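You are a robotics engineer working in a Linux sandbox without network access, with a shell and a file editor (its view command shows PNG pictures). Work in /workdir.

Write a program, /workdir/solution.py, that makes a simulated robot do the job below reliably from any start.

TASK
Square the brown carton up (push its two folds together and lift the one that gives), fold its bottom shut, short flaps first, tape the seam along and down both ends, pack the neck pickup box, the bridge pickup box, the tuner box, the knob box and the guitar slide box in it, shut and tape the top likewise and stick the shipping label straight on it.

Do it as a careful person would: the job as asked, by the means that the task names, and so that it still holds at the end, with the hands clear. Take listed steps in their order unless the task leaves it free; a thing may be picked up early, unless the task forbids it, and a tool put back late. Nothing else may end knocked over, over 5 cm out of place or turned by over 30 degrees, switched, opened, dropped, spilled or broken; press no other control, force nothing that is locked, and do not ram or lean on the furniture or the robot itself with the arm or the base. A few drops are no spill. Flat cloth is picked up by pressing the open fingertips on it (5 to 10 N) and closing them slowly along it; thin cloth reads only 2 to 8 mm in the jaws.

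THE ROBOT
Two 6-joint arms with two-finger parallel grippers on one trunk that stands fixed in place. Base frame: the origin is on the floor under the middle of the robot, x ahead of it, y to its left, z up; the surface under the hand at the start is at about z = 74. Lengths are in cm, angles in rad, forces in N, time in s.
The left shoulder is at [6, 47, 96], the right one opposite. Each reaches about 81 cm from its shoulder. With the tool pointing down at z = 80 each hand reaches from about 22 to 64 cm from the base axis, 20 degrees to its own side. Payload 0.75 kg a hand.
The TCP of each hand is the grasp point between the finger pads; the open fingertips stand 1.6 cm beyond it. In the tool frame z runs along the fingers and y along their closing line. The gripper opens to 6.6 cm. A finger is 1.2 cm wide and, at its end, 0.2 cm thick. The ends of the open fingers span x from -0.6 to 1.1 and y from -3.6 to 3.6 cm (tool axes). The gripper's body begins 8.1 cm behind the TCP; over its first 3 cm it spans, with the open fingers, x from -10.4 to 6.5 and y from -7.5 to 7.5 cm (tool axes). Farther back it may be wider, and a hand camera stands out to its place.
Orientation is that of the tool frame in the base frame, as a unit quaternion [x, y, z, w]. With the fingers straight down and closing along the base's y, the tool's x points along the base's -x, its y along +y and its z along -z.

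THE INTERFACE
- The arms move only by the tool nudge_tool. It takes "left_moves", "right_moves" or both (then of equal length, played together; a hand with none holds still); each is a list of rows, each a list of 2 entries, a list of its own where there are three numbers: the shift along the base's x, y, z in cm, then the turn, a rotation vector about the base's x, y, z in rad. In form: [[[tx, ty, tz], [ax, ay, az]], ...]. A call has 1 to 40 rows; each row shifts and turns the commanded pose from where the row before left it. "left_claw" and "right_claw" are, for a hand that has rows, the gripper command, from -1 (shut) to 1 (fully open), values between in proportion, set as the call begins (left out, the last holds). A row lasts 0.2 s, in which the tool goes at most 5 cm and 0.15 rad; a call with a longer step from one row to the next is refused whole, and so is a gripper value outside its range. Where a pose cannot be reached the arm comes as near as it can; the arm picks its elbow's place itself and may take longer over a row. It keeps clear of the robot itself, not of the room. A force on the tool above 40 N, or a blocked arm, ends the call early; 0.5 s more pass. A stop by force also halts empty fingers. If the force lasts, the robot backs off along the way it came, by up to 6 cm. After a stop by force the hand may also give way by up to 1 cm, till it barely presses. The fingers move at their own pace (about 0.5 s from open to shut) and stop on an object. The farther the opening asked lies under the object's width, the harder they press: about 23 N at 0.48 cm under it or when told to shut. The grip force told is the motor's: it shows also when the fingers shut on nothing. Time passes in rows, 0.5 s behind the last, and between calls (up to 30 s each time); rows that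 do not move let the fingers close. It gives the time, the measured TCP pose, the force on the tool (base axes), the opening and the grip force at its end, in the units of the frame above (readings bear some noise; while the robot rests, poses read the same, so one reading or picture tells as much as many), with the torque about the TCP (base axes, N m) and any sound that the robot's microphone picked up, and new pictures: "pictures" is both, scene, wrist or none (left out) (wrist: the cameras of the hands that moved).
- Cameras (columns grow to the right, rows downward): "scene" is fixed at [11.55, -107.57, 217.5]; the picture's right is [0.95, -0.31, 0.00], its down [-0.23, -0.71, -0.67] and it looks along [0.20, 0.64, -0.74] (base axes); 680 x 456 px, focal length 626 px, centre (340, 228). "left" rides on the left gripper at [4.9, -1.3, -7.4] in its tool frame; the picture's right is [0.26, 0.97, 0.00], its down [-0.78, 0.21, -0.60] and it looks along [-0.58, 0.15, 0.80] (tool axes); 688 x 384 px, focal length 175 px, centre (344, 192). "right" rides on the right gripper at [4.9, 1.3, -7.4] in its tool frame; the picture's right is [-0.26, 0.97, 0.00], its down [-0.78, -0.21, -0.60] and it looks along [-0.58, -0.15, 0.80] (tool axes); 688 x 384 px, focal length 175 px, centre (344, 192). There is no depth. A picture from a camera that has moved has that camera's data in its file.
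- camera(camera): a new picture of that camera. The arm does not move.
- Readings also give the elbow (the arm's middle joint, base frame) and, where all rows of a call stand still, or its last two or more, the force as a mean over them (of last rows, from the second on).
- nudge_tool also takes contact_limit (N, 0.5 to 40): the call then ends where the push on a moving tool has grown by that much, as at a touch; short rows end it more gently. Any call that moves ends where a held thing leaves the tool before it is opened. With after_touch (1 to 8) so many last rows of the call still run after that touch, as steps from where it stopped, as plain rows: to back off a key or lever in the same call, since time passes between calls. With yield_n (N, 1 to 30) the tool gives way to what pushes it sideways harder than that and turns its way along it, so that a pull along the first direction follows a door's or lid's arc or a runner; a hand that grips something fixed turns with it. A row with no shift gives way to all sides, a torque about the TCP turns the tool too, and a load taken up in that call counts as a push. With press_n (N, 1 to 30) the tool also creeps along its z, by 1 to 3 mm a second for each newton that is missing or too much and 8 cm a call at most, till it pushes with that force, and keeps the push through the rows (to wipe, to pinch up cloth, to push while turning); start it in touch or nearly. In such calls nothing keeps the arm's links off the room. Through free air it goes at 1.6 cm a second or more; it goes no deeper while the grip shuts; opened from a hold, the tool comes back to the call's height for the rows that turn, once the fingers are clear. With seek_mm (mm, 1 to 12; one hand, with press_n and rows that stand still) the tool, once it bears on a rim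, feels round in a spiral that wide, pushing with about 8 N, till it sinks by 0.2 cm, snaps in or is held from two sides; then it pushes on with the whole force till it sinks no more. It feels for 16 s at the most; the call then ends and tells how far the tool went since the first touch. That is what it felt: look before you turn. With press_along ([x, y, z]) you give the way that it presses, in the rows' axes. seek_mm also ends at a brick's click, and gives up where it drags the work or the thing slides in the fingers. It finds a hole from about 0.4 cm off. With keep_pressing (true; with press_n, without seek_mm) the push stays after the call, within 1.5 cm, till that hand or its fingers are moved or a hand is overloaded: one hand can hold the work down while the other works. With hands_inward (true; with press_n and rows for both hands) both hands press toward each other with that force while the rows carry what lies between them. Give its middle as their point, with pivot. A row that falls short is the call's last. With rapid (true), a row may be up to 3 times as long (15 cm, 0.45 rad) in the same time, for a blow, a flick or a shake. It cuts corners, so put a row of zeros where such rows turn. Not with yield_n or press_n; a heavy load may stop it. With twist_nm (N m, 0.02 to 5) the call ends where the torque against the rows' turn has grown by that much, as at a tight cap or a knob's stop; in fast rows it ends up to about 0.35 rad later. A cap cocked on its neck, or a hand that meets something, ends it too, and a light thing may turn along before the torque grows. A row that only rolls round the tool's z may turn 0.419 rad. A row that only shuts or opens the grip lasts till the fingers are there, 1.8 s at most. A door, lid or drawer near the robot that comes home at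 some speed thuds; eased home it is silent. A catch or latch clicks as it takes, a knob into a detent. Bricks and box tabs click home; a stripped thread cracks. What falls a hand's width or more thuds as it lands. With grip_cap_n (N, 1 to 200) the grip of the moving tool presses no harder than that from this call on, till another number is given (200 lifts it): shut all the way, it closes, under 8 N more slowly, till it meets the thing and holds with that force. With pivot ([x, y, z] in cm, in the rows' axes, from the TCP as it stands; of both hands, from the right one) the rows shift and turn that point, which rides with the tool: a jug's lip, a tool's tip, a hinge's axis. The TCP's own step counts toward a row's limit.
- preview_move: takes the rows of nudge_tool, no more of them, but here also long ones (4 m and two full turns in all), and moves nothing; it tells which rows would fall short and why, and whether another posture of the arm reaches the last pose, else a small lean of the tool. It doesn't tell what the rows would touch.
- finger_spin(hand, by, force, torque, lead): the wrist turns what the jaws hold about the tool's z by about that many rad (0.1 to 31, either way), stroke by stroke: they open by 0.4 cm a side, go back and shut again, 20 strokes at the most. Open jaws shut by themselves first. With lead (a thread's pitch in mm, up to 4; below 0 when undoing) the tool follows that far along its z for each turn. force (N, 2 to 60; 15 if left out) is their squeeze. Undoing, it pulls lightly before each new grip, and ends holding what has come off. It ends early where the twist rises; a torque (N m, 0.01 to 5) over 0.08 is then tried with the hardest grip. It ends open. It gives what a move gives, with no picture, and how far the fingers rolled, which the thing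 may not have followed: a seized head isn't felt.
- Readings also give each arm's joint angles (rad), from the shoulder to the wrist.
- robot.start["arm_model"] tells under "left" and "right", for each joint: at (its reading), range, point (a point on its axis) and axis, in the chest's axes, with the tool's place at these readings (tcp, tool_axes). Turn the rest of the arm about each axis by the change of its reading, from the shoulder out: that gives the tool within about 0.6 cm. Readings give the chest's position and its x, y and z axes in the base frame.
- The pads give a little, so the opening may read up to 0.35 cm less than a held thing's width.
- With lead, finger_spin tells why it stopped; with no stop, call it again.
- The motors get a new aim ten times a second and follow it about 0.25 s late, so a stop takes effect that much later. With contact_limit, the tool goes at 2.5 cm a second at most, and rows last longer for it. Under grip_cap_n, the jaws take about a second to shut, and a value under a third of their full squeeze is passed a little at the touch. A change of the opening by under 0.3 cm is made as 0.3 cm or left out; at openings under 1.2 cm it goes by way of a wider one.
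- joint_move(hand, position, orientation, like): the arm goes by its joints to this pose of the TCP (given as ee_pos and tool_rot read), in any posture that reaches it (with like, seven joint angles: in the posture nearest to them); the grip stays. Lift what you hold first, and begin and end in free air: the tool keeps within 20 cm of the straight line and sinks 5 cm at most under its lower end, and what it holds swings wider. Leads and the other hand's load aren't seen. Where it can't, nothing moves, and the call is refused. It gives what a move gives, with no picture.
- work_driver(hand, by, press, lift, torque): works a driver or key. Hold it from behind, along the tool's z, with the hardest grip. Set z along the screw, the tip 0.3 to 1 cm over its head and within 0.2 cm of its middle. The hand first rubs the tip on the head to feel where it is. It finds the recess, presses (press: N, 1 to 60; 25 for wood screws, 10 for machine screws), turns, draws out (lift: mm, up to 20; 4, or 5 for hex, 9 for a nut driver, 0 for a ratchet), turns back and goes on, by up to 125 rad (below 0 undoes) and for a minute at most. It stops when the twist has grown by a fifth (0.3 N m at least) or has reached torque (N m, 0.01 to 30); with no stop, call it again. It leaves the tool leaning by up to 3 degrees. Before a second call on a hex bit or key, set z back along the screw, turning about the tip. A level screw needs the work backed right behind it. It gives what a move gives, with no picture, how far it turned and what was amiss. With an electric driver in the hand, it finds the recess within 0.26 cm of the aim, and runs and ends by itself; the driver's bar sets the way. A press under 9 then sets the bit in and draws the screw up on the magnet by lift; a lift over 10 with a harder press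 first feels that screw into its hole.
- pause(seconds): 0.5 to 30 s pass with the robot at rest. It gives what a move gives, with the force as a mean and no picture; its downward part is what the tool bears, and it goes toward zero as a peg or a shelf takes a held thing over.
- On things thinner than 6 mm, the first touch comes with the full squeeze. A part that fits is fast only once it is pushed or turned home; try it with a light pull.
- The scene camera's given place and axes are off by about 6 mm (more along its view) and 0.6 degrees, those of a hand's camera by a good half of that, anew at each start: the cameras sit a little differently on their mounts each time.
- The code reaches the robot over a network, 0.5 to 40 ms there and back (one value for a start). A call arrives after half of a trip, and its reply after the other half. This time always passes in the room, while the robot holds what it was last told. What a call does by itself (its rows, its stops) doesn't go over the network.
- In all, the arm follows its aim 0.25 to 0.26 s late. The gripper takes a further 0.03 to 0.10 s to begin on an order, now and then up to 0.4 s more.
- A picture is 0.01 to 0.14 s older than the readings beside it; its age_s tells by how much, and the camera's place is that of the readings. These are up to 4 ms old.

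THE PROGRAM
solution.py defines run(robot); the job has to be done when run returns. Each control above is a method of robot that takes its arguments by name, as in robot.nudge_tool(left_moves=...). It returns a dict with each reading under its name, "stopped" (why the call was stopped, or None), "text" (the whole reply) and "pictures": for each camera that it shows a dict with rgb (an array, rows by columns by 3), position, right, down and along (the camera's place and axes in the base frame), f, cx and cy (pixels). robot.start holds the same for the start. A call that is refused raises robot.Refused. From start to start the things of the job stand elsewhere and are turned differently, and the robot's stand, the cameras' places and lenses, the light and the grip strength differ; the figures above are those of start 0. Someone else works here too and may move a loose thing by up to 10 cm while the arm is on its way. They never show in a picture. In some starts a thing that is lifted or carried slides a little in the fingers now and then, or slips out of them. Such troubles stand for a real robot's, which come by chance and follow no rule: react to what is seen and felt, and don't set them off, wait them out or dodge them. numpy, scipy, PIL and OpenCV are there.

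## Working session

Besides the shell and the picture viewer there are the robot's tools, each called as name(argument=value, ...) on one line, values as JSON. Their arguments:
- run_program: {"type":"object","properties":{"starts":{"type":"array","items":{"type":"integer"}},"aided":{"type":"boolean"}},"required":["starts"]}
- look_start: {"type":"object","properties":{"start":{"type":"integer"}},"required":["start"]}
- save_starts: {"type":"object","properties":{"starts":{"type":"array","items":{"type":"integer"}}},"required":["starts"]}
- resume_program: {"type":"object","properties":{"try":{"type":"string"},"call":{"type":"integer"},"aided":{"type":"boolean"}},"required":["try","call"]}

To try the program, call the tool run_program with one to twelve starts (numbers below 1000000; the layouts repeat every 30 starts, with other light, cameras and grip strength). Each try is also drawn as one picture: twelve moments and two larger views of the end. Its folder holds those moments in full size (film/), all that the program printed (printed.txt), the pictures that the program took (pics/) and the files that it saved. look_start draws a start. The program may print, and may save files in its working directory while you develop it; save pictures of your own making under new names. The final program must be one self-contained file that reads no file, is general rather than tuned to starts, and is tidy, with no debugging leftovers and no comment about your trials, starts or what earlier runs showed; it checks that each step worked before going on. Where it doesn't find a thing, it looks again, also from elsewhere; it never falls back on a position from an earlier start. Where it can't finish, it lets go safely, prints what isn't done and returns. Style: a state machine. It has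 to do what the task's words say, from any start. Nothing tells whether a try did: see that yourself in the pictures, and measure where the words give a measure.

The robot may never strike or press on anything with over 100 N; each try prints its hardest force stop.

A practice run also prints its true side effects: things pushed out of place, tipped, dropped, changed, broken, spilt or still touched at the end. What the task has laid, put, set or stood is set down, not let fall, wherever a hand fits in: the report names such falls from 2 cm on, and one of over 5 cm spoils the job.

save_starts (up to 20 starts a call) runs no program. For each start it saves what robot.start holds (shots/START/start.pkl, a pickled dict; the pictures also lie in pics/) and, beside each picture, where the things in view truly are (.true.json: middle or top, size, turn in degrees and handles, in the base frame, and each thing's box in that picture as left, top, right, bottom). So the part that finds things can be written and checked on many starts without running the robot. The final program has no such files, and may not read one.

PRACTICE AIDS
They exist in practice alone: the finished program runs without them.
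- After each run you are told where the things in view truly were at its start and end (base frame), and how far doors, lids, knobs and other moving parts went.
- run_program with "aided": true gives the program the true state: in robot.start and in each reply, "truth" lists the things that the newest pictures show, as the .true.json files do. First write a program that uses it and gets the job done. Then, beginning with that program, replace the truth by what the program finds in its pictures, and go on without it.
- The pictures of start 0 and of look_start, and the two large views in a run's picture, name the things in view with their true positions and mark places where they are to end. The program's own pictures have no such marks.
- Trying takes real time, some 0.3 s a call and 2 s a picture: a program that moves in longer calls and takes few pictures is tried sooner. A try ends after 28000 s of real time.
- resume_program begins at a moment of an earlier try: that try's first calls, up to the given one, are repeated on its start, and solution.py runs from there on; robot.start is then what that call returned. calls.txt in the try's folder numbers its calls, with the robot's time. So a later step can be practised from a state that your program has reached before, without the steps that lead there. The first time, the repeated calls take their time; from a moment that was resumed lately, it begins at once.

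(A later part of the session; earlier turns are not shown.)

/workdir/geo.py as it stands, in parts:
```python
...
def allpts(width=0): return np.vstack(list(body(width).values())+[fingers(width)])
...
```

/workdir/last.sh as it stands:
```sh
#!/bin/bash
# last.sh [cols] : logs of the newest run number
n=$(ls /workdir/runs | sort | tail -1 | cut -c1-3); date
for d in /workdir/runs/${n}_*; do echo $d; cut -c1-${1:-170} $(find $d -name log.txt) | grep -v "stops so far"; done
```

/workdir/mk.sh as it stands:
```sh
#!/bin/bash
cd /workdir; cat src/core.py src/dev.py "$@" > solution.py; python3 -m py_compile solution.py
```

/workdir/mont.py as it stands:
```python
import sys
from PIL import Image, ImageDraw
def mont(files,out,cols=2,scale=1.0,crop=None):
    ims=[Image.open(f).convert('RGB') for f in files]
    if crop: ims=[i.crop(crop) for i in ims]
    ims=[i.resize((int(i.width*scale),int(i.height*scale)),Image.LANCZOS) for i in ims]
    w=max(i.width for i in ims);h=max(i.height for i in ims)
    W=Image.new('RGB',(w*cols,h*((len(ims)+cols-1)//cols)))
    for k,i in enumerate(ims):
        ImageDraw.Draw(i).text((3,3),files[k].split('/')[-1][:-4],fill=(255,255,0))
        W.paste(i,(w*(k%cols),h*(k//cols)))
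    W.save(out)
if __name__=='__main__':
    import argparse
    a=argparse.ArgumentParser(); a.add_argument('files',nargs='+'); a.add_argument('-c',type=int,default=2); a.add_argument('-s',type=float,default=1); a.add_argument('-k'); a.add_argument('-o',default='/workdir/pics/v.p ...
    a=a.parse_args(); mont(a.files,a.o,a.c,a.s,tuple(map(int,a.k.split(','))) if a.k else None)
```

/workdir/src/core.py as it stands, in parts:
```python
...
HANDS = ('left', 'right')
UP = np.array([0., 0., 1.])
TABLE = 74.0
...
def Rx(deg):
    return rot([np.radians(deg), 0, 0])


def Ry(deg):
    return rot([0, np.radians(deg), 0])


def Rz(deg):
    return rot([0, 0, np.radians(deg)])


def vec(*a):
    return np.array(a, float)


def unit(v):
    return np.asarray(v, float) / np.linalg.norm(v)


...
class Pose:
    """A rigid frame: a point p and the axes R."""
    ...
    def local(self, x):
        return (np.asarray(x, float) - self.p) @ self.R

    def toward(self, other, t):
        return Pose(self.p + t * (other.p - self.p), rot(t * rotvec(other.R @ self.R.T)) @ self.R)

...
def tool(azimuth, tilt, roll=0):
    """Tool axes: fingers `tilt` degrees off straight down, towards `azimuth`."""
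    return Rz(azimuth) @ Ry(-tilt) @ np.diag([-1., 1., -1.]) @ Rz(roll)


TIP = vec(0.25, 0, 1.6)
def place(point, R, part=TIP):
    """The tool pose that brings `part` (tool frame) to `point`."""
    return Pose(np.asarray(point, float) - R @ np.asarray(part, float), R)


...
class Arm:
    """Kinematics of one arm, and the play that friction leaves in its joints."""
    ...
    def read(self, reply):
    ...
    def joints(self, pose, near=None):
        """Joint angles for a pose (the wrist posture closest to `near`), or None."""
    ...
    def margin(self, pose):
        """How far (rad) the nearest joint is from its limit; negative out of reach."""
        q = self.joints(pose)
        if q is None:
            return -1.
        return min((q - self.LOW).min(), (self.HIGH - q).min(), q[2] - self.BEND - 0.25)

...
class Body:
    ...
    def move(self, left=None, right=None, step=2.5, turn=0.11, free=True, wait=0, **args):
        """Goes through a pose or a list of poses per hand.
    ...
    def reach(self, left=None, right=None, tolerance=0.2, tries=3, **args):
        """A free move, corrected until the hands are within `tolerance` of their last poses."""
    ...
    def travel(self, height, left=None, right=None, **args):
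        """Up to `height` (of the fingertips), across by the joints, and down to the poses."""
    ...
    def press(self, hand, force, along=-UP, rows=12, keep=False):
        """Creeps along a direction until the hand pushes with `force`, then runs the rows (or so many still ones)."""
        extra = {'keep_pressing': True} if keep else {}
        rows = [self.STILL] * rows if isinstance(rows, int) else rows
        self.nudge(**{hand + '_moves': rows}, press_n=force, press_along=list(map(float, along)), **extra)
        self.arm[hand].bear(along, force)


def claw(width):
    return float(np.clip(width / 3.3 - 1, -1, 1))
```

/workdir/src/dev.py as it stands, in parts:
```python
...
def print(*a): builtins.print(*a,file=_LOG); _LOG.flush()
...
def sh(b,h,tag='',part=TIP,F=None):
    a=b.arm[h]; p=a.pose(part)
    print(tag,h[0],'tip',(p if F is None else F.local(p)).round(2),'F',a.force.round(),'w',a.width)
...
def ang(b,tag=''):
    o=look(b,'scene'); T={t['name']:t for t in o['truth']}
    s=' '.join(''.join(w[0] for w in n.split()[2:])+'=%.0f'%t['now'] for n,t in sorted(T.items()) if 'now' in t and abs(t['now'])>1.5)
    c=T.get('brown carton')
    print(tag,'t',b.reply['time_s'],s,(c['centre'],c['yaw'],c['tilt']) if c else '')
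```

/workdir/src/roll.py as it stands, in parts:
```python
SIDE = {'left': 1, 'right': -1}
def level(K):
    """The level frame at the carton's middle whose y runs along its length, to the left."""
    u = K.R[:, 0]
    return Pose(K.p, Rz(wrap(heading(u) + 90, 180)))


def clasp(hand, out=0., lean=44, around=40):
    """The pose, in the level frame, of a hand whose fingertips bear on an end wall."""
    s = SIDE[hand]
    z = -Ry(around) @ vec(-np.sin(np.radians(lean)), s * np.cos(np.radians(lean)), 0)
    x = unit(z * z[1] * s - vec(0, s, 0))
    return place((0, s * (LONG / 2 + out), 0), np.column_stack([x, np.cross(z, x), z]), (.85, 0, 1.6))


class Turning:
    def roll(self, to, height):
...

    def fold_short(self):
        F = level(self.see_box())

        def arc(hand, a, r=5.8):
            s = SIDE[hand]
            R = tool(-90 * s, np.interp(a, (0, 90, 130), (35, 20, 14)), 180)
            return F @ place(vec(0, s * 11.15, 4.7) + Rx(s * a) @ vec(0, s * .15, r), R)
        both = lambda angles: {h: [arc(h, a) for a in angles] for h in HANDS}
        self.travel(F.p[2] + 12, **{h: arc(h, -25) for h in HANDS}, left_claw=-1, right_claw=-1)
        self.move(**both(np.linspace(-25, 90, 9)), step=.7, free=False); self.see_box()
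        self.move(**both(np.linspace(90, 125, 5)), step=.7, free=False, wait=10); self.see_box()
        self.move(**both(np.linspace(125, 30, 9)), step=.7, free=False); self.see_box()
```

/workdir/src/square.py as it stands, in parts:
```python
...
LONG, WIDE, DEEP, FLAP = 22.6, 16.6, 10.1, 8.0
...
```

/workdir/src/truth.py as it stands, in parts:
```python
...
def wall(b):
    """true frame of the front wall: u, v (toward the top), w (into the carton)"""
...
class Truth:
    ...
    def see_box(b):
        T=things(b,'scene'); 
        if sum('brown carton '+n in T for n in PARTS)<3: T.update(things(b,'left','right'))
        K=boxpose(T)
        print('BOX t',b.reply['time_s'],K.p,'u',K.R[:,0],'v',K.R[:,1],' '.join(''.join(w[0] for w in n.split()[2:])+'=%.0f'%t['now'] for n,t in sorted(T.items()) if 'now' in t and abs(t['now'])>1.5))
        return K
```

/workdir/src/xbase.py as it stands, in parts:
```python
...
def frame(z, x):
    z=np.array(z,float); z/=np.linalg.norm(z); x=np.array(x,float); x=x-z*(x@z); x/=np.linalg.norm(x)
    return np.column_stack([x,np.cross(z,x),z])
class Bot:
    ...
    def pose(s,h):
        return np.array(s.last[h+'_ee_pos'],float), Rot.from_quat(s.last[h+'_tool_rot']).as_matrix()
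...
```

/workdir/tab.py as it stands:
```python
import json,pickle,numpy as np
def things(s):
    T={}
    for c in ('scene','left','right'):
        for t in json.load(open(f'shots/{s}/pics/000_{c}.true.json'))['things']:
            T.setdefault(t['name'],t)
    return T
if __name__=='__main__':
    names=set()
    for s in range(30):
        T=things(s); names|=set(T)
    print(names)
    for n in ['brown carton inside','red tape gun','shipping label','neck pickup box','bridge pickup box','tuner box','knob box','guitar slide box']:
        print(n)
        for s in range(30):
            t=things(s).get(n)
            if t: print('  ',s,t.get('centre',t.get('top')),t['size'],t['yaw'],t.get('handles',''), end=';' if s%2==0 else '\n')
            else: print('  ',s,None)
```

```bash
cd /workdir; cat > src/r2.py <<'E'
class Job(Truth,Squaring,Turning,Body): pass
def run(robot):
    self=Job(robot)
    def cl(h,out,lean,around,roll,part):
        R=clasp(h,0,lean,around).R@Rz(roll)
        return place((0,SIDE[h]*(LONG/2+out),1),R,part)
    both = lambda f,o: {h: f @ cl(h,o,*k) for h in HANDS}
    def show(t):
        print(t,[F.local(self.arm[h].pose(k[3])) for h in HANDS],[self.arm[h].force for h in HANDS])
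    first=True
    for width,k in ((5,(12,45,0,(.85,0,1.6))),(5,(25,45,0,(.85,0,1.6))),(0,(25,45,0,(.85,0,1.6))),(0,(25,90,0,(.85,0,1.6))),(0,(45,90,0,(.85,0,1.6)))):
        F = level(self.see_box())
        print('=== ',width,k)
        if first:
            self.travel(97, **both(F+UP*5,3), left_claw=claw(width), right_claw=claw(width))
        else: self.move(**both(F+UP*4,3), left_claw=claw(width), right_claw=claw(width))
        first=False
        self.reach(**both(F+UP*3,1))
        self.move(**both(F+UP*3,-2),step=.6,free=False); show('in'); self.see_box()
        self.move(**both(F+UP*6,-2),step=.6,free=False); show('up'); self.see_box()
        self.move(**both(F+UP*3,-2),step=.6,free=False)
        self.move(**both(F+UP*3,2),step=.6)
E
./mk.sh src/square.py src/truth.py src/roll.py src/r2.py; cat > /tmp/chk.py <<'E'
exec(open('/workdir/geo.py').read().split("if __name__")[0]); exec(open('/workdir/src/square.py').read()); exec(open('/workdir/src/roll.py').read())
for h in HANDS:
    A=Arm(h)
    for l,a in ((12,45),(25,45),(25,90),(45,90)):
        T=Pose((53,3,86))@clasp(h,0,l,a); print(h,A.joints(T),round(A.margin(T),2),T(allpts(5))[:,2].min().round(1))
E
python3 /tmp/chk.py
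```

```text
left [-0.25  0.85  1.59 -1.79  1.2   0.1 ] 0.38 78.2
left [-0.3   0.7   1.75 -1.87  0.95  0.14] 0.52 80.2
left [-0.27  0.78  1.47 -1.37  1.1  -1.  ] 0.44 79.9
left [-0.34  0.69  1.39 -0.93  0.98 -1.41] 0.53 84.9
right [ 0.37  0.89  1.49  1.86  1.11 -0.07] 0.33 78.2
right [ 0.43  0.75  1.65  1.94  0.85 -0.11] 0.47 80.2
right [0.38 0.83 1.36 1.4  1.02 1.08] 0.39 79.9
right [0.45 0.77 1.24 0.9  0.95 1.54] 0.45 84.9
```

resume_program(try="040_start7", call=53, aided=true)

```text
start 7: the program crashed; ended at 100 s after 3 calls; force stops 1, the hardest at 40 N; side effects: ship label feed is still touched; picture: runs/043_start7/film.png
truly, at the start (base frame, cm): neck pickup box middle [34.3, 33.8, 75.8], turned -113.0 degrees; brown carton inside top [44.3, 14.0, 82.3], turned -90.0 degrees; bridge pickup box middle [49.5, 39.4, 75.8], turned 130.0 degrees; tuner box middle [37.9, 51.3, 75.7], turned 65.0 degrees; knob box middle [52.6, 52.6, 75.3], turned -135.0 degrees; guitar slide box middle [56.0, -43.1, 75.5], turned 74.0 degrees; shipping label middle [59.3, 38.0, 81.5], turned -90.0 degrees; brown carton back bottom flap middle [39.7, -2.0, 75.1], turned to 0.0 degrees (shut 90.0, open 0.0); brown carton right bottom flap middle [40.1, -5.0, 74.5], turned to -0.0 degrees (shut 90.0, open 0.0); brown carton front bottom flap middle [39.7, 14.0, 74.2], turned to 0.0 degrees (shut 90.0, open 0.0); brown carton left bottom flap middle [40.1, 17.0, 74.8], turned to 0.0 degrees (shut 90.0, open 0.0); brown carton back wall middle [48.8, -2.0, 75.1], turned to 178.0 degrees (shut 90.0, open 0.0); brown carton right wall middle [48.8, -5.0, 74.5], turned to 2.0 degrees (shut 90.0, open 0.0); brown carton left wall middle [48.8, 17.0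, 74.8], turned to 2.0 degrees (shut 90.0, open 0.0); brown carton back top flap middle [57.9, -2.0, 75.1], turned to 0.0 degrees (shut 90.0, open 0.0); brown carton right top flap middle [57.5, -5.0, 74.5], turned to -0.0 degrees (shut 90.0, open 0.0)
truly, at the end (base frame, cm): brown carton middle [53.2, 3.1, 74.2], turned -92.0 degrees; neck pickup box middle [34.3, 33.8, 75.8], turned -113.0 degrees; brown carton inside top [48.7, 3.2, 82.4], turned -92.0 degrees; bridge pickup box middle [49.5, 39.4, 75.8], turned 130.0 degrees; tuner box middle [37.9, 51.3, 75.7], turned 65.0 degrees; knob box middle [52.6, 52.6, 75.3], turned -135.0 degrees; guitar slide box middle [56.0, -43.1, 75.5], turned 74.0 degrees; shipping label middle [59.3, 38.0, 81.5], turned -90.0 degrees; brown carton right wall middle [52.9, -8.0, 82.4], turned to 90.6 degrees (shut 90.0, open 0.0); brown carton left wall middle [53.5, 14.4, 82.4], turned to 90.6 degrees (shut 90.0, open 0.0); brown carton right top flap middle [61.6, -8.2, 82.3], turned to -0.0 degrees (shut 90.0, open 0.0); brown carton left top flap middle [62.2, 14.1, 82.4], turned to 0.0 degrees (shut 90.0, open 0.0); brown carton right bottom flap middle [44.1, -7.8, 82.4], turned to -0.0 degrees (shut 90.0, open 0.0); brown carton left bottom flap middle [44.7, 14.6, 82.4], turned to 0.4 degrees (shut 90.0, open 0.0); brown carton back wall middle [53.2, 3.3, 90.5], turned to 89.4 degrees (shut 90.0, open 0.0); brown carton back top flap middle [62.3, 3.0, 90.5], turned to 0.0 degrees (shut 90.0, open 0.0)
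truly, parts that move: brown carton back bottom flap turns from 90 (shut) to 0 (open) degrees: 0 at the start, 0 to 0 on the way, 0 at the end; brown carton right bottom flap turns from 90 (shut) to 0 (open) degrees: -0 at the start, -0 to -0 on the way, -0 at the end; brown carton front bottom flap turns from 90 (shut) to 0 (open) degrees: 0 at the start, 0 to 0 on the way, -0 at the end; brown carton left bottom flap turns from 90 (shut) to 0 (open) degrees: 0 at the start, 0 to 0.4 on the way, 0.4 at the end; brown carton back wall turns from 90 (shut) to 0 (open) degrees: 178 at the start, 89.4 to 178 on the way, 89.4 at the end; brown carton right wall turns from 90 (shut) to 0 (open) degrees: 2 at the start, 2 to 90.6 on the way, 90.6 at the end; brown carton left wall turns from 90 (shut) to 0 (open) degrees: 2 at the start, 2 to 90.6 on the way, 90.6 at the end; brown carton back top flap turns from 90 (shut) to 0 (open) degrees: 0 at the start, 0 to 0 on the way, 0 at the end
Traceback (most recent call last):
  File "solution.py", line 523, in run
    self.reach(**both(F+UP*3,1))
    ~~~~~~~~~~^^^^^^^^^^^^^^^^^^
  File "solution.py", line 253, in reach
    self.move(left, right, **args)
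    ~~~~~~~~~^^^^^^^^^^^^^^^^^^^^^
  File "solution.py", line 246, in move
    raise Failed(self.reply['stopped'] or 'a pose is out of reach')
<run_path>.Failed: stopped in row 2 (left hand): the force on the tool passed its limit at 40 N (the readings are from after the stop); the commanded pose is now the measured one
```

```bash
cd /workdir; ./last.sh
```

```text
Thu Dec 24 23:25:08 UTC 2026
/workdir/runs/043_start7
BOX t 90.7 [53.19  3.19 82.38] u [-0.03 -1.    0.  ] v [ 1.   -0.03 -0.  ] bw=89 lw=91 rw=91
===  5 (12, 45, 0, (0.85, 0, 1.6))
STOP stopped in row 2 (left hand): the force on the tool passed its limit at 40 N (the readings
```

```bash
cd /workdir; sed -i 's/for width,k in .*/for width,k in ((4,(14,10,0,(.85,0,1.6))),(0,(14,10,0,(.85,0,1.6))),(4,(28,15,0,(.85,0,1.6))),(0,(28,15,0,(.85,0,1.6))),(0,(45,60,0,(.85,0,1.6)))):/; s/SIDE\[h\]\*(LONG\/2+out),1)/SIDE[h]*(LONG\/2+out),1.)/; s/UP\*6,-2/UP*5.5,-2/' src/r2.py;  ./mk.sh src/square.py src/truth.py src/roll.py src/r2.py; sed -i 's/((12,45),(25,45),(25,90),(45,90))/((14,10),(28,15),(45,60))/' /tmp/chk.py; python3 /tmp/chk.py
```

```text
left [-0.26  0.86  1.66 -1.97  1.25  0.83] 0.36 78.9
left [-0.34  0.74  1.86 -2.25  1.07  0.92] 0.48 79.6
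left [-0.4   0.54  1.75 -1.46  0.54 -0.54] 0.68 83.9
right [ 0.39  0.9   1.56  2.06  1.15 -0.81] 0.32 78.9
right [ 0.47  0.78  1.75  2.36  0.98 -0.92] 0.44 79.6
right [0.52 0.61 1.62 1.39 0.46 0.7 ] 0.61 83.9
```

resume_program(try="040_start7", call=53, aided=true)

```text
start 7: the program ran to its end; ended at 151 s after 58 calls; force stops 0; side effects: none; picture: runs/044_start7/film.png
truly, at the start (base frame, cm): neck pickup box middle [34.3, 33.8, 75.8], turned -113.0 degrees; brown carton inside top [44.3, 14.0, 82.3], turned -90.0 degrees; bridge pickup box middle [49.5, 39.4, 75.8], turned 130.0 degrees; tuner box middle [37.9, 51.3, 75.7], turned 65.0 degrees; knob box middle [52.6, 52.6, 75.3], turned -135.0 degrees; guitar slide box middle [56.0, -43.1, 75.5], turned 74.0 degrees; shipping label middle [59.3, 38.0, 81.5], turned -90.0 degrees; brown carton back bottom flap middle [39.7, -2.0, 75.1], turned to 0.0 degrees (shut 90.0, open 0.0); brown carton right bottom flap middle [40.1, -5.0, 74.5], turned to -0.0 degrees (shut 90.0, open 0.0); brown carton front bottom flap middle [39.7, 14.0, 74.2], turned to 0.0 degrees (shut 90.0, open 0.0); brown carton left bottom flap middle [40.1, 17.0, 74.8], turned to 0.0 degrees (shut 90.0, open 0.0); brown carton back wall middle [48.8, -2.0, 75.1], turned to 178.0 degrees (shut 90.0, open 0.0); brown carton right wall middle [48.8, -5.0, 74.5], turned to 2.0 degrees (shut 90.0, open 0.0); brown carton left wall middle [48.8, 17.0, 74.8], turned to 2.0 degrees (shut 90.0, open 0.0); brown carton back top flap middle [57.9, -2.0, 75.1], turned to 0.0 degrees (shut 90.0, open 0.0); brown carton right top flap middle [57.5, -5.0, 74.5], turned to -0.0 degrees (shut 90.0, open 0.0)
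truly, at the end (base frame, cm): brown carton middle [56.8, 3.2, 74.2], turned -92.0 degrees; neck pickup box middle [34.3, 33.8, 75.8], turned -113.0 degrees; brown carton inside top [52.3, 3.4, 82.3], turned -92.0 degrees; bridge pickup box middle [49.5, 39.4, 75.8], turned 130.0 degrees; tuner box middle [37.9, 51.3, 75.7], turned 65.0 degrees; knob box middle [52.6, 52.6, 75.3], turned -135.0 degrees; guitar slide box middle [56.0, -43.1, 75.5], turned 74.0 degrees; shipping label middle [59.3, 38.0, 81.5], turned -90.0 degrees; brown carton right wall middle [56.5, -8.1, 82.4], turned to 88.6 degrees (shut 90.0, open 0.0); brown carton left wall middle [57.1, 14.2, 82.4], turned to 88.6 degrees (shut 90.0, open 0.0); brown carton left bottom flap middle [48.3, 14.4, 82.4], turned to 0.4 degrees (shut 90.0, open 0.0); brown carton right bottom flap middle [47.7, -7.9, 82.3], turned to -0.0 degrees (shut 90.0, open 0.0); brown carton right top flap middle [65.2, -8.4, 82.3], turned to -0.0 degrees (shut 90.0, open 0.0); brown carton left top flap middle [65.8, 14.0, 82.4], turned to 0.0 degrees (shut 90.0, open 0.0); brown carton back wall middle [56.8, 2.8, 90.5], turned to 91.4 degrees (shut 90.0, open 0.0); brown carton back bottom flap middle [47.6, 3.1, 90.5], turned to 0.0 degrees (shut 90.0, open 0.0)
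truly, parts that move: brown carton back bottom flap turns from 90 (shut) to 0 (open) degrees: 0 at the start, 0 to 0 on the way, 0 at the end; brown carton right bottom flap turns from 90 (shut) to 0 (open) degrees: -0 at the start, -0 to -0 on the way, -0 at the end; brown carton front bottom flap turns from 90 (shut) to 0 (open) degrees: 0 at the start, 0 to 0 on the way, -0 at the end; brown carton left bottom flap turns from 90 (shut) to 0 (open) degrees: 0 at the start, 0 to 0.4 on the way, 0.4 at the end; brown carton back wall turns from 90 (shut) to 0 (open) degrees: 178 at the start, 87.7 to 178 on the way, 91.4 at the end; brown carton right wall turns from 90 (shut) to 0 (open) degrees: 2 at the start, 2 to 92.3 on the way, 88.6 at the end; brown carton left wall turns from 90 (shut) to 0 (open) degrees: 2 at the start, 2 to 92.3 on the way, 88.6 at the end; brown carton back top flap turns from 90 (shut) to 0 (open) degrees: 0 at the start, 0 to 0 on the way, 0 at the end
```

```bash
cd /workdir; ./last.sh
```

```text
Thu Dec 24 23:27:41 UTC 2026
/workdir/runs/044_start7
BOX t 90.7 [53.19  3.19 82.38] u [-0.03 -1.    0.  ] v [ 1.   -0.03 -0.  ] bw=89 lw=91 rw=91
===  4 (14, 10, 0, (0.85, 0, 1.6))
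in [array([ 1.61, 11.6 ,  4.09]), array([  1.87, -11.41,   4.3 ])] [array([-11.3,  13.1,   7.9]), array([ -9.8, -12.1,   7. ])]
BOX t 103.4 [54.72  3.29 82.53] u [-0.03 -1.    0.01] v [ 1.   -0.03 -0.03] bw=89 lw=91 rw=91
up [array([ 1.58, 11.6 ,  5.98]), array([  1.83, -11.41,   6.04])] [array([11.4,  5. , -8.5]), array([10.5, -3.7, -9.5])]
BOX t 104.9 [54.67  3.33 84.27] u [-0.03 -1.   -0.  ] v [ 1.   -0.03 -0.03] bw=89 lw=91 rw=91
BOX t 108.3 [54.15  3.2  82.36] u [-0.03 -1.   -0.  ] v [ 1.   -0.03  0.  ] bw=90 lw=90 rw=90
===  0 (14, 10, 0, (0.85, 0, 1.6))
in [array([ 1.49, 11.69,  4.2 ]), array([  2.02, -11.27,   4.91])] [array([-9.2, 10.3,  5.5]), array([ -8.9, -11.2,   7. ])]
BOX t 114.2 [55.48  3.4  82.64] u [-0.02 -1.    0.  ] v [ 1.   -0.02 -0.06] bw=89 lw=91 rw=91
up [array([ 1.39, 11.71,  6.01]), array([  1.93, -11.28,   6.69])] [array([10.8,  4.4, -9.5]), array([10.8, -1.8, -8.5])]
BOX t 115.7 [55.43  3.42 84.41] u [-0.02 -1.    0.  ] v [ 1.   -0.02 -0.05] bw=89 lw=91 rw=91
BOX t 119.2 [55.15  3.08 82.38] u [-0.04 -1.    0.  ] v [ 1.   -0.04 -0.  ] bw=89 lw=91 rw=91
===  4 (28, 15, 0, (0.85, 0, 1.6))
in [array([ 1.26, 11.65,  4.05]), array([  1.82, -11.51,   4.05])] [array([-9.1, 10. ,  5.3]), array([ -9., -10.,   6.])]
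BOX t 124.7 [56.59  3.14 82.51] u [-0.02 -1.    0.01] v [ 1.   -0.02 -0.03] bw=89 lw=91 rw=91
up [array([ 1.25, 11.59,  6.11]), array([  1.78, -11.58,   6.04])] [array([ 9.4,  2.8, -8.4]), array([ 9.5, -2.5, -8.4])]
BOX t 126.2 [56.57  3.08 84.45] u [-0.02 -1.    0.  ] v [ 1.   -0.02 -0.02] bw=89 lw=91 rw=91
BOX t 129.7 [55.65  2.97 82.39] u [-0.03 -1.    0.  ] v [ 1.   -0.03  0.  ] bw=89 lw=91 rw=91
===  0 (28, 15, 0, (0.85, 0, 1.6))
in [array([ 1.47, 11.71,  4.19]), array([  1.67, -11.44,   3.99])] [array([-7.5,  9.7,  5.4]), array([ -8.5, -10.1,   5.7])]
BOX t 135.6 [57.06  3.12 82.44] u [-0.03 -1.    0.  ] v [ 1.   -0.03 -0.01] bw=89 lw=91 rw=91
up [array([ 1.44, 11.57,  6.24]), array([  1.62, -11.56,   5.74])] [array([10.1,  3.5, -9.7]), array([ 9.3, -2.1, -8.9])]
BOX t 137.1 [57.01  3.12 84.32] u [-0.02 -1.   -0.02] v [ 1.   -0.02 -0.01] bw=91 lw=89 rw=89
BOX t 140.6 [56.77  2.92 82.36] u [-0.03 -1.   -0.01] v [ 1.   -0.03 -0.  ] bw=92 lw=88 rw=88
===  0 (45, 60, 0, (0.85, 0, 1.6))
in [array([ 1.15, 11.64,  4.04]), array([  1.73, -11.55,   3.77])] [array([-9.2,  9.5,  1.5]), array([ -9. , -10.6,   3.8])]
BOX t 146.5 [56.77  3.07 82.36] u [-0.03 -1.   -0.01] v [ 1.   -0.03 -0.  ] bw=91 lw=89 rw=89
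up [array([ 1.15, 11.65,  6.23]), array([  1.83, -11.49,   5.82])] [array([ 1.4,  6.3, -7.2]), array([ 2.4, -4.7, -6.2])]
BOX t 148.0 [56.78  3.1  82.36] u [-0.03 -1.   -0.01] v [ 1.   -0.03 -0.  ] bw=91 lw=89 rw=89
```

```bash
cd /workdir; python3 - <<'E'
s=open('src/roll.py').read()
a=s.index("def clasp"); b=s.index("    def fold_short")
s=s[:a]+'''def clasp(hand, out=0., lean=25, around=62):
    """The pose, in the level frame, of a hand whose fingertips bear on an end wall."""
    s = SIDE[hand]
    z = -Ry(around) @ vec(-np.sin(np.radians(lean)), s * np.cos(np.radians(lean)), 0)
    x = unit(vec(0, s, 0) - z * z[1] * s)
    return place((-1.5, s * (LONG / 2 + out), 1.5), np.column_stack([x, np.cross(z, x), z]), (-.35, 0, 1.6))


class Turning:
    def roll(self, to, height):
        F = level(self.see_box())
        both = lambda *frames, **k: {h: [f @ clasp(h, **k) for f in frames] for h in HANDS}
        self.travel(97, **{h: F @ clasp(h, 3) for h in HANDS}, left_claw=claw(3.6), right_claw=claw(3.6))
        self.reach(**both(F - vec(1.2, 0, 0), out=1))
        self.move(**both(F - vec(1.2, 0, 0), out=-1.7), step=.6, free=False); sh(self,'left',F=F); sh(self,'right',F=F); self.see_box()
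        high = TABLE + 17.5
        end = Pose((*to.p[:2], TABLE + height), to.R @ Ry(90))
        a, b = F + UP * (high - F.p[2]), end + UP * (high - end.p[2])
        a, b, end = (f - vec(1.2, 0, 0) for f in (a, b, end))
        self.move(**both(a, out=-1.7), step=1.2, free=False); self.see_box()
        self.move(**both(*[a.toward(b, t) for t in np.linspace(0, 1, 10)[1:]], out=-1.7), step=1.5, turn=.08, free=False); self.see_box()
        self.move(**both(end, out=-1.7), step=.6, free=False); self.see_box()
        self.move(**both(end, out=3), step=.8); self.see_box()

'''+s[b:]
open('src/roll.py','w').write(s)
E
cat > /tmp/chk.py <<'E'
exec(open('/workdir/geo.py').read().split("if __name__")[0]); exec(open('/workdir/src/square.py').read()); exec(open('/workdir/src/roll.py').read())
for h in HANDS:
    A=Arm(h)
    for F in (Pose((52,3,82.3)),Pose((44,0,82.3)),Pose((52,3,91)),Pose((52,3,97)),Pose((44,0,91)),Pose((48,1,91),Ry(45)),Pose((45,0,91),Ry(90)),Pose((45,0,87),Ry(90)),Pose((45,0,79),Ry(90))):
        T=F@clasp(h,-1.7); print(h,A.joints(T),round(A.margin(T),2),T(allpts(3.6))[:,2].min().round(1))
E
python3 /tmp/chk.py
```

```text
left [-0.35  0.71  1.75 -1.76  0.92  2.94] 0.11 80.7
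left [-0.5   0.6   2.02 -2.02  0.89 -3.12] -0.07 80.7
left [-0.35  0.51  1.75 -1.61  0.9   2.69] 0.36 89.4
left [-0.35  0.39  1.7  -1.48  0.91  2.49] 0.57 95.4
left [-0.5   0.36  2.02 -1.83  0.81  2.87] 0.19 89.4
left [-0.36  0.61  1.51 -1.31  1.18  1.7 ] 0.61 90.2
left [-0.35  0.81  1.31 -1.38  1.5   1.  ] 0.41 87.3
left [-0.35  0.89  1.3  -1.39  1.49  1.07] 0.33 83.3
left [-0.35  1.08  1.23 -1.4   1.47  1.18] 0.14 75.3
right [ 0.47  0.76  1.64  1.82  0.83 -2.88] 0.17 80.7
right [0.5  0.6  2.02 2.02 0.89 3.12] -0.07 80.7
right [ 0.47  0.57  1.64  1.64  0.8  -2.62] 0.43 89.4
right [ 0.47  0.46  1.59  1.49  0.8  -2.41] 0.64 95.4
right [ 0.5   0.36  2.02  1.83  0.81 -2.87] 0.19 89.4
right [ 0.4   0.63  1.47  1.32  1.15 -1.67] 0.59 90.2
right [ 0.35  0.81  1.31  1.38  1.5  -1.  ] 0.41 87.3
right [ 0.35  0.89  1.3   1.39  1.49 -1.07] 0.33 83.3
right [ 0.35  1.08  1.23  1.4   1.47 -1.18] 0.14 75.3
```

```bash
cd /workdir; sed -i 's/lean=25, around=62/lean=25, around=70/' src/roll.py; cat > src/r2.py <<'E'
class Job(Truth,Squaring,Turning,Body): pass
def run(robot):
    b=Job(robot)
    try:
        b.roll(Pose((45,0,0)),13.1); b.fold_short()
    except (Failed,AssertionError) as e: print('FAILED',repr(e)); ang(b)
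E
./mk.sh src/square.py src/truth.py src/roll.py src/r2.py
```

```text
(no output)
```

resume_program(try="040_start7", call=53, aided=true)

```text
start 7: the program ran to its end; ended at 133 s after 23 calls; force stops 0; side effects: none; picture: runs/045_start7/film.png
truly, at the start (base frame, cm): neck pickup box middle [34.3, 33.8, 75.8], turned -113.0 degrees; brown carton inside top [44.3, 14.0, 82.3], turned -90.0 degrees; bridge pickup box middle [49.5, 39.4, 75.8], turned 130.0 degrees; tuner box middle [37.9, 51.3, 75.7], turned 65.0 degrees; knob box middle [52.6, 52.6, 75.3], turned -135.0 degrees; guitar slide box middle [56.0, -43.1, 75.5], turned 74.0 degrees; shipping label middle [59.3, 38.0, 81.5], turned -90.0 degrees; brown carton back bottom flap middle [39.7, -2.0, 75.1], turned to 0.0 degrees (shut 90.0, open 0.0); brown carton right bottom flap middle [40.1, -5.0, 74.5], turned to -0.0 degrees (shut 90.0, open 0.0); brown carton front bottom flap middle [39.7, 14.0, 74.2], turned to 0.0 degrees (shut 90.0, open 0.0); brown carton left bottom flap middle [40.1, 17.0, 74.8], turned to 0.0 degrees (shut 90.0, open 0.0); brown carton back wall middle [48.8, -2.0, 75.1], turned to 178.0 degrees (shut 90.0, open 0.0); brown carton right wall middle [48.8, -5.0, 74.5], turned to 2.0 degrees (shut 90.0, open 0.0); brown carton left wall middle [48.8, 17.0, 74.8], turned to 2.0 degrees (shut 90.0, open 0.0); brown carton back top flap middle [57.9, -2.0, 75.1], turned to 0.0 degrees (shut 90.0, open 0.0); brown carton right top flap middle [57.5, -5.0, 74.5], turned to -0.0 degrees (shut 90.0, open 0.0)
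truly, at the end (base frame, cm): brown carton middle [50.5, 5.4, 74.2], turned -114.0 degrees; neck pickup box middle [34.3, 33.8, 75.8], turned -113.0 degrees; brown carton inside top [46.4, 7.2, 82.3], turned -114.0 degrees; bridge pickup box middle [49.5, 39.4, 75.8], turned 130.0 degrees; tuner box middle [37.9, 51.3, 75.7], turned 65.0 degrees; knob box middle [52.6, 52.6, 75.3], turned -135.0 degrees; guitar slide box middle [56.0, -43.1, 75.5], turned 74.0 degrees; shipping label middle [59.3, 38.0, 81.5], turned -90.0 degrees; brown carton back top flap middle [54.0, -9.4, 84.9], turned to 0.0 degrees (shut 90.0, open 0.0); brown carton back wall middle [45.6, -5.7, 84.9], turned to 139.6 degrees (shut 90.0, open 0.0); brown carton right top flap middle [51.6, -13.9, 79.4], turned to 0.1 degrees (shut 90.0, open 0.0); brown carton right wall middle [43.6, -10.4, 79.4], turned to 40.4 degrees (shut 90.0, open 0.0); brown carton left wall middle [52.5, 10.0, 79.7], turned to 40.4 degrees (shut 90.0, open 0.0); brown carton back bottom flap middle [37.3, -2.1, 84.9], turned to 0.1 degrees (shut 90.0, open 0.0); brown carton left top flap middle [60.5, 6.5, 79.7], turned to -0.0 degrees (shut 90.0, open 0.0); brown carton right bottom flap middle [35.6, -6.9, 79.4], turned to 0.0 degrees (shut 90.0, open 0.0)
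truly, parts that move: brown carton back bottom flap turns from 90 (shut) to 0 (open) degrees: 0 at the start, 0 to 0.1 on the way, 0.1 at the end; brown carton right bottom flap turns from 90 (shut) to 0 (open) degrees: -0 at the start, -0 to -0 on the way, 0 at the end; brown carton front bottom flap turns from 90 (shut) to 0 (open) degrees: 0 at the start, 0 to 1.3 on the way, 1 at the end; brown carton left bottom flap turns from 90 (shut) to 0 (open) degrees: 0 at the start, 0 to 0.4 on the way, 0.4 at the end; brown carton back wall turns from 90 (shut) to 0 (open) degrees: 178 at the start, 88.3 to 178 on the way, 139.6 at the end; brown carton right wall turns from 90 (shut) to 0 (open) degrees: 2 at the start, 2 to 91.7 on the way, 40.4 at the end; brown carton left wall turns from 90 (shut) to 0 (open) degrees: 2 at the start, 2 to 91.7 on the way, 40.4 at the end; brown carton back top flap turns from 90 (shut) to 0 (open) degrees: 0 at the start, 0 to 0 on the way, 0 at the end
```

```bash
cd /workdir; ./last.sh; d=$(ls -d runs/* | tail -1); python3 mont.py $(ls $d/pics/*scene.png | tail -8 | sed -n '1p;3p;4p;6p;7p;8p') -c 3 -s 1.2 -k 130,20,530,320
```

```text
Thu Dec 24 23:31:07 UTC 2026
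/workdir/runs/045_start7
BOX t 90.7 [53.19  3.19 82.38] u [-0.03 -1.    0.  ] v [ 1.   -0.03 -0.  ] bw=89 lw=91 rw=91
 l tip [-1.31 11.81  0.48] F [-7. 10.  4.] w 3.6
 r tip [ -1.02 -11.65   0.74] F [ -9. -12.   4.] w 3.6
BOX t 101.2 [53.23  3.35 82.39] u [-0.02 -1.    0.01] v [ 1.   -0.02  0.  ] bw=88 lw=92 rw=92
BOX t 103.4 [52.72  3.28 83.3 ] u [-0.02 -1.    0.  ] v [ 1.   -0.02 -0.06] bw=88 lw=92 rw=92
BOX t 109.4 [47.26  1.3  82.8 ] u [ 0.02 -1.   -0.02] v [1.   0.01 0.08] bw=93 lw=87 rw=87
BOX t 111.6 [47.98  1.22 82.29] u [ 0.02 -1.   -0.02] v [ 1.    0.02 -0.  ] bw=94 lw=86 rw=86
BOX t 113.3 [48.04 -2.14 81.42] u [ 0.02 -0.99 -0.13] v [ 1.    0.02 -0.  ] bw=115 lw=65 rw=65
BOX t 113.3 [48.01 -1.89 81.67] u [ 0.01 -0.99 -0.15] v [ 1.    0.01 -0.02] bw=115 lw=65 rw=65
BOX t 124.9 [48.48 -3.97 81.39] u [-0.4 -0.9 -0.2] v [ 0.91 -0.41 -0.01] bw=122 lw=58 rw=58
BOX t 129.2 [47.26 -2.24 76.88] u [-0.39 -0.84 -0.36] v [ 0.9  -0.43  0.02] bw=154 lw=26 rw=26
BOX t 133.3 [47.38 -1.58 78.94] u [-0.38 -0.89 -0.25] v [ 0.92 -0.39 -0.02] bw=140 lw=40 rw=40
```

View /workdir/pics/v.png

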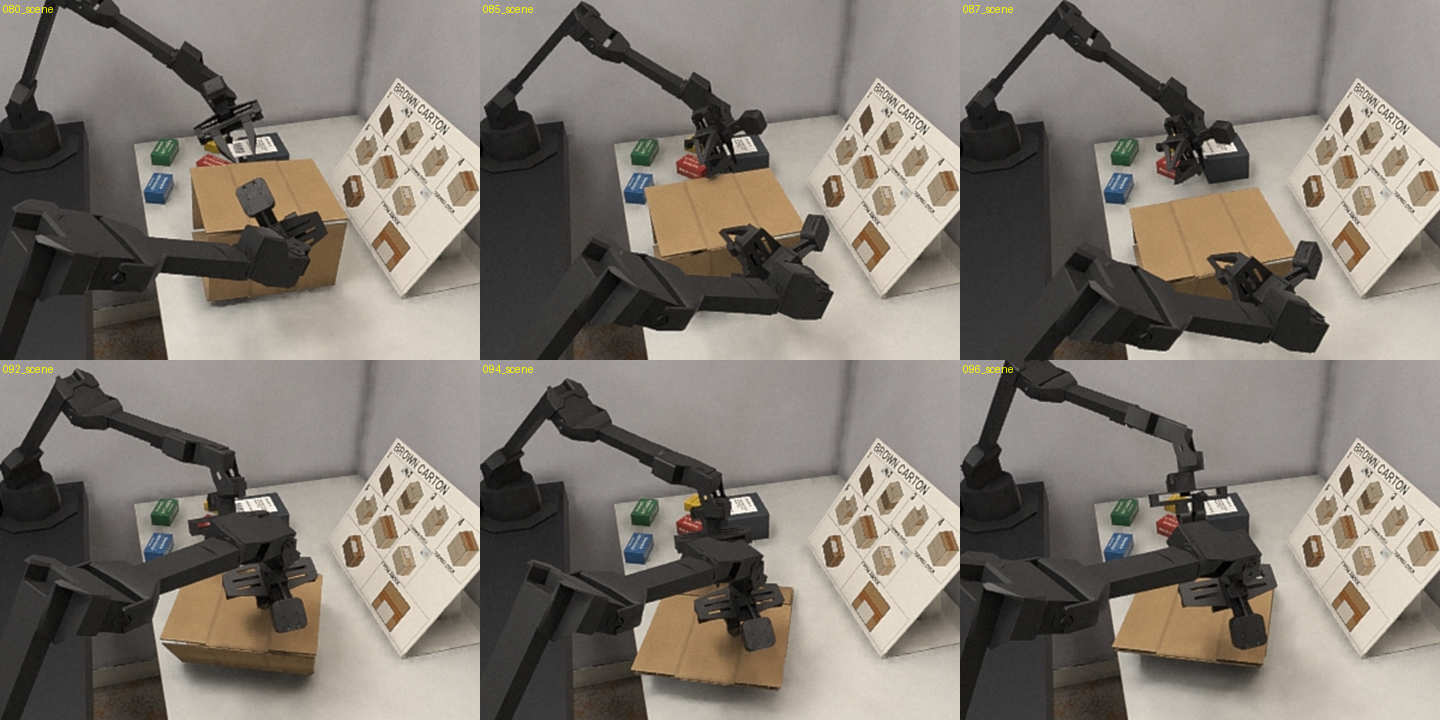

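```bash
cd /workdir; python3 - <<'E'
s=open('src/roll.py').read()
a=s.index("def clasp"); b=s.index("    def fold_short")
s=s[:a]+'''def clasp(hand, out=0., lean=22, around=4):
    """The pose of a hand whose fingertips bear on an end wall, in the level frame."""
    s = SIDE[hand]
    z = -Ry(around) @ vec(-np.sin(np.radians(lean)), s * np.cos(np.radians(lean)), 0)
    x = unit(z * z[1] * s - vec(0, s, 0))
    return place((0, s * (LONG / 2 + out), 0), np.column_stack([x, np.cross(z, x), z]), (.85, 0, 1.6))


class Turning:
    def roll(self, to, height, spot):
        F = level(self.see_box())
        give = vec(1.3, 0, 0)
        both = lambda *frames, out=-1.7: {h: [f @ (clasp(h, out) + spot) - give for f in frames] for h in HANDS}
        self.travel(97, **{h: p[0] for h, p in both(F, out=3).items()}, left_claw=claw(3.6), right_claw=claw(3.6))
        self.reach(**both(F, out=1))
        self.move(**both(F), step=.6, free=False); sh(self,'left',F=F); sh(self,'right',F=F); self.see_box()
        high = TABLE + 17.5
        end = Pose((*to.p[:2], TABLE + height), to.R @ Ry(90))
        a, b = F + UP * (high - F.p[2]), end + UP * (high - end.p[2])
        self.move(**both(a), step=1.2, free=False); assert self.see_box().p[2] > high - 3
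        self.move(**both(*[a.toward(b, t) for t in np.linspace(0, 1, 10)[1:]]), step=1.5, turn=.08, free=False); self.see_box()
        self.move(**both(end), step=.6, free=False); self.see_box()
        self.move(**both(end, out=3), step=.8); self.see_box()

'''+s[b:]
open('src/roll.py','w').write(s)
E
sed -i 's/b.roll(Pose((45,0,0)),13.1)/b.roll(Pose((44,0,0)),13.1,vec(-2.5,0,3.5))/' src/r2.py; ./mk.sh src/square.py src/truth.py src/roll.py src/r2.py
```

```text
(no output)
```

resume_program(try="040_start7", call=53, aided=true)

```text
start 7: the program ran to its end; ended at 123 s after 19 calls; force stops 1, the hardest at 40 N; side effects: ship carton left bottom is still touched; ship carton back bottom is still touched; ship carton right bottom is still touched; picture: runs/046_start7/film.png
truly, at the start (base frame, cm): neck pickup box middle [34.3, 33.8, 75.8], turned -113.0 degrees; brown carton inside top [44.3, 14.0, 82.3], turned -90.0 degrees; bridge pickup box middle [49.5, 39.4, 75.8], turned 130.0 degrees; tuner box middle [37.9, 51.3, 75.7], turned 65.0 degrees; knob box middle [52.6, 52.6, 75.3], turned -135.0 degrees; guitar slide box middle [56.0, -43.1, 75.5], turned 74.0 degrees; shipping label middle [59.3, 38.0, 81.5], turned -90.0 degrees; brown carton back bottom flap middle [39.7, -2.0, 75.1], turned to 0.0 degrees (shut 90.0, open 0.0); brown carton right bottom flap middle [40.1, -5.0, 74.5], turned to -0.0 degrees (shut 90.0, open 0.0); brown carton front bottom flap middle [39.7, 14.0, 74.2], turned to 0.0 degrees (shut 90.0, open 0.0); brown carton left bottom flap middle [40.1, 17.0, 74.8], turned to 0.0 degrees (shut 90.0, open 0.0); brown carton back wall middle [48.8, -2.0, 75.1], turned to 178.0 degrees (shut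 90.0, open 0.0); brown carton right wall middle [48.8, -5.0, 74.5], turned to 2.0 degrees (shut 90.0, open 0.0); brown carton left wall middle [48.8, 17.0, 74.8], turned to 2.0 degrees (shut 90.0, open 0.0); brown carton back top flap middle [57.9, -2.0, 75.1], turned to 0.0 degrees (shut 90.0, open 0.0); brown carton right top flap middle [57.5, -5.0, 74.5], turned to -0.0 degrees (shut 90.0, open 0.0)
truly, at the end (base frame, cm): brown carton middle [40.0, 4.4, 87.1], turned -155.0 degrees; brown carton inside top [43.4, -3.0, 91.6], turned -155.0 degrees; guitar slide box middle [56.0, -43.1, 75.5], turned 74.0 degrees; shipping label middle [59.3, 38.0, 81.5], turned -90.0 degrees; brown carton left bottom flap middle [57.5, 6.3, 95.9], turned to 1.6 degrees (shut 90.0, open 0.0); brown carton right bottom flap middle [37.7, -3.0, 95.9], turned to 4.8 degrees (shut 90.0, open 0.0); brown carton left wall middle [57.6, 6.4, 87.1], turned to 135.0 degrees (shut 90.0, open 0.0); brown carton back bottom flap middle [55.2, -1.4, 96.3], turned to -1.5 degrees (shut 90.0, open 0.0); brown carton right wall middle [37.6, -3.3, 87.2], turned to 135.0 degrees (shut 90.0, open 0.0); brown carton front bottom flap middle [39.9, 4.5, 96.3], turned to -1.9 degrees (shut 90.0, open 0.0); brown carton back wall middle [55.2, -1.3, 87.2], turned to 45.0 degrees (shut 90.0, open 0.0); brown carton left top flap middle [57.6, 6.4, 78.4], turned to 0.0 degrees (shut 90.0, open 0.0); brown carton back top flap middle [55.2, -1.4, 78.0], turned to -1.1 degrees (shut 90.0, open 0.0); brown carton right top flap middle [37.5, -3.4, 78.4], turned to -1.4 degrees (shut 90.0, open 0.0); brown carton front top flap middle [40.1, 4.2, 78.0], turned to 3.3 degrees (shut 90.0, open 0.0);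 label feeder middle [61.9, 38.0, 77.7], turned -90.0 degrees
truly, parts that move: brown carton back bottom flap turns from 90 (shut) to 0 (open) degrees: 0 at the start, -1.5 to 0 on the way, -1.5 at the end; brown carton right bottom flap turns from 90 (shut) to 0 (open) degrees: -0 at the start, -0 to 4.9 on the way, 4.8 at the end; brown carton front bottom flap turns from 90 (shut) to 0 (open) degrees: 0 at the start, -2 to 0 on the way, -1.9 at the end; brown carton left bottom flap turns from 90 (shut) to 0 (open) degrees: 0 at the start, 0 to 1.6 on the way, 1.6 at the end; brown carton back wall turns from 90 (shut) to 0 (open) degrees: 178 at the start, 45 to 178 on the way, 45 at the end; brown carton right wall turns from 90 (shut) to 0 (open) degrees: 2 at the start, 2 to 135 on the way, 135 at the end; brown carton left wall turns from 90 (shut) to 0 (open) degrees: 2 at the start, 2 to 135 on the way, 135 at the end; brown carton back top flap turns from 90 (shut) to 0 (open) degrees: 0 at the start, -1.1 to 0.7 on the way, -1.1 at the end
```

```bash
cd /workdir; ./last.sh; d=$(ls -d runs/* | tail -1); python3 mont.py $(ls $d/pics/*scene.png | tail -8 | sed -n '1p;3p;4p;6p;7p;8p') -c 3 -s 1.2 -k 130,20,530,320
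```

```text
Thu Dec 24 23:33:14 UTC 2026
/workdir/runs/046_start7
BOX t 90.7 [53.19  3.19 82.38] u [-0.03 -1.    0.  ] v [ 1.   -0.03 -0.  ] bw=89 lw=91 rw=91
 l tip [-1.84 11.78  3.41] F [-7. 10.  4.] w 3.6
 r tip [ -1.48 -11.7    3.52] F [ -7. -10.   7.] w 3.58
BOX t 102.5 [54.73  3.26 82.38] u [-0.02 -1.    0.  ] v [ 1.   -0.02  0.  ] bw=89 lw=91 rw=91
BOX t 104.7 [54.77  3.06 91.1 ] u [-0.03 -1.    0.01] v [ 1.   -0.03 -0.  ] bw=89 lw=91 rw=91
BOX t 110.7 [46.88 -0.03 87.14] u [-0.4  -0.92 -0.  ] v [-0.  0. -1.] bw=63 ftf=2 lw=117 rbf=2 rw=117
BOX t 112.9 [46.85 -0.12 87.16] u [-0.4  -0.91  0.  ] v [ 0. -0. -1.] bw=61 lw=119 rw=119
BOX t 114.6 [46.17 -0.24 87.14] u [-0.43 -0.91 -0.  ] v [-0.  0. -1.] bw=75 lw=105 rw=105
BOX t 114.6 [46.17 -0.24 87.14] u [-0.43 -0.91 -0.  ] v [-0.  0. -1.] bw=75 lw=105 rw=105
STOP stopped in row 25 (right hand): the force on the tool passed its limit at 40 N (the readin
FAILED Failed('stopped in row 25 (right hand): the force on the tool passed its limit at 40 N (the readings are from after the stop); the commanded pose is now the measur
 t 123.5 bw=45 fbf=-2 ftf=3 lbf=2 lw=135 rbf=5 rw=135 ([40.0, 4.4, 87.1], -155.0, 90)
```

View /workdir/pics/v.png

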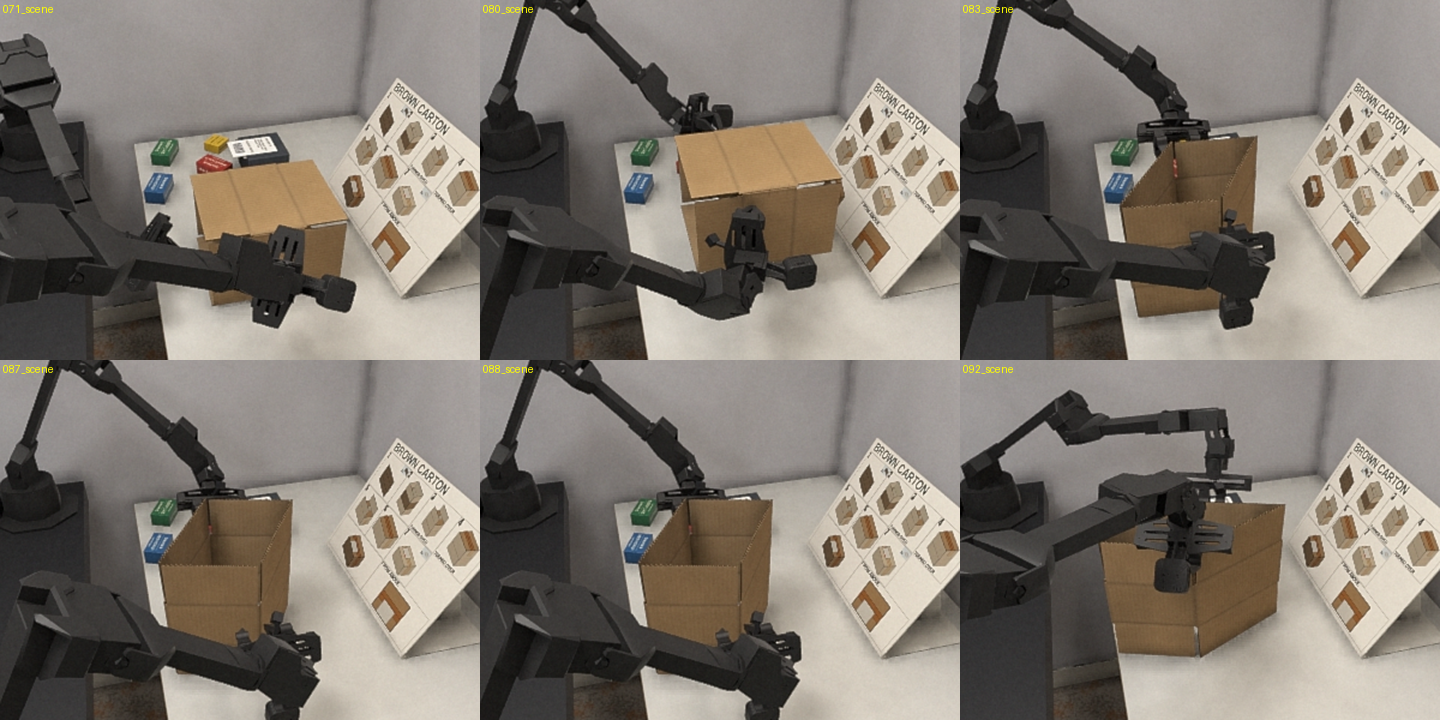

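```bash
cd /workdir; cat > src/r2.py <<'E'
class Job(Truth,Squaring,Turning,Body): pass
def run(robot):
    b=Job(robot)
    b.travel(86,left=place((47,19,77),tool(-35,5,0)),right=place((43,-8,78),tool(45,0,0)),left_claw=-1,right_claw=-1)
    b.press('left',18,keep=True)
    t=vec(.73,-.68,0)
    for lx,ly in [(0,0),(10,0),(20,0),(28,0),(35,0),(42,0),(-10,0),(-20,0),(-30,0),(0,6),(0,12),(0,20),(0,30),(0,-6),(0,-12),(0,-25),(20,6),(20,12),(20,-6),(20,-12),(10,10),(10,-10)]:
        R=tool(45,0,0)@Ry(-lx)@Rx(ly)
        b.move(right=place(vec(43,-7,76.6)-t*2,R))
        b.press('right',8,rows=9)
        p=b.right.pose(TIP); f=b.right.force
        b.press('right',8,rows=[[list(t*.5),[0,0,0]]]*8)
        d=b.right.pose(TIP)-p
        print(lx,ly,'n',R.T@-UP,'z %.2f'%p[2],'moved %.2f'%(d@t),'F',f,b.right.force)
        b.move(right=b.right.goal+UP*2)
E
./mk.sh src/square.py src/truth.py src/roll.py src/r2.py; python3 mock.py 7 r
```

```text
mock: fast joint right ['travel:274', 'move:242'] [ 35. -15.  92.] [ 0.84  0.33  1.6  -0.01  1.23  0.83]
mock: fast joint right ['move:242', 'nudge:221'] [41.94 -7.62 77.55] [ 0.84  0.63  1.84 -0.76  0.04  0.8 ]Traceback (most recent call last):
  File "/workdir/mock.py", line 43, in <module>
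    r=R();G['run'](r);print('mock ok',r.n,'calls',round(r.o['time_s']),'s')
          ~~~~~~~~^^^
  File "/workdir/solution.py", line 516, in run
    b.move(right=place(vec(43,-7,76.6)-t*2,R))
    ~~~~~~^^^^^^^^^^^^^^^^^^^^^^^^^^^^^^^^^^^^
  File "/workdir/solution.py", line 242, in move
    self.nudge(**{h + '_moves': self.arm[h].rows(p[i:i + 40]) for h, p in dense.items()}, **args)
                                ~~~~~~~~~~~~~~~~^^^^^^^^^^^^^
  File "/workdir/solution.py", line 166, in rows
    raise Failed('the %s hand cannot reach %s' % (self.name, pose.p.round()))
<run_path>.Failed: the right hand cannot reach [43. -6. 79.]
```

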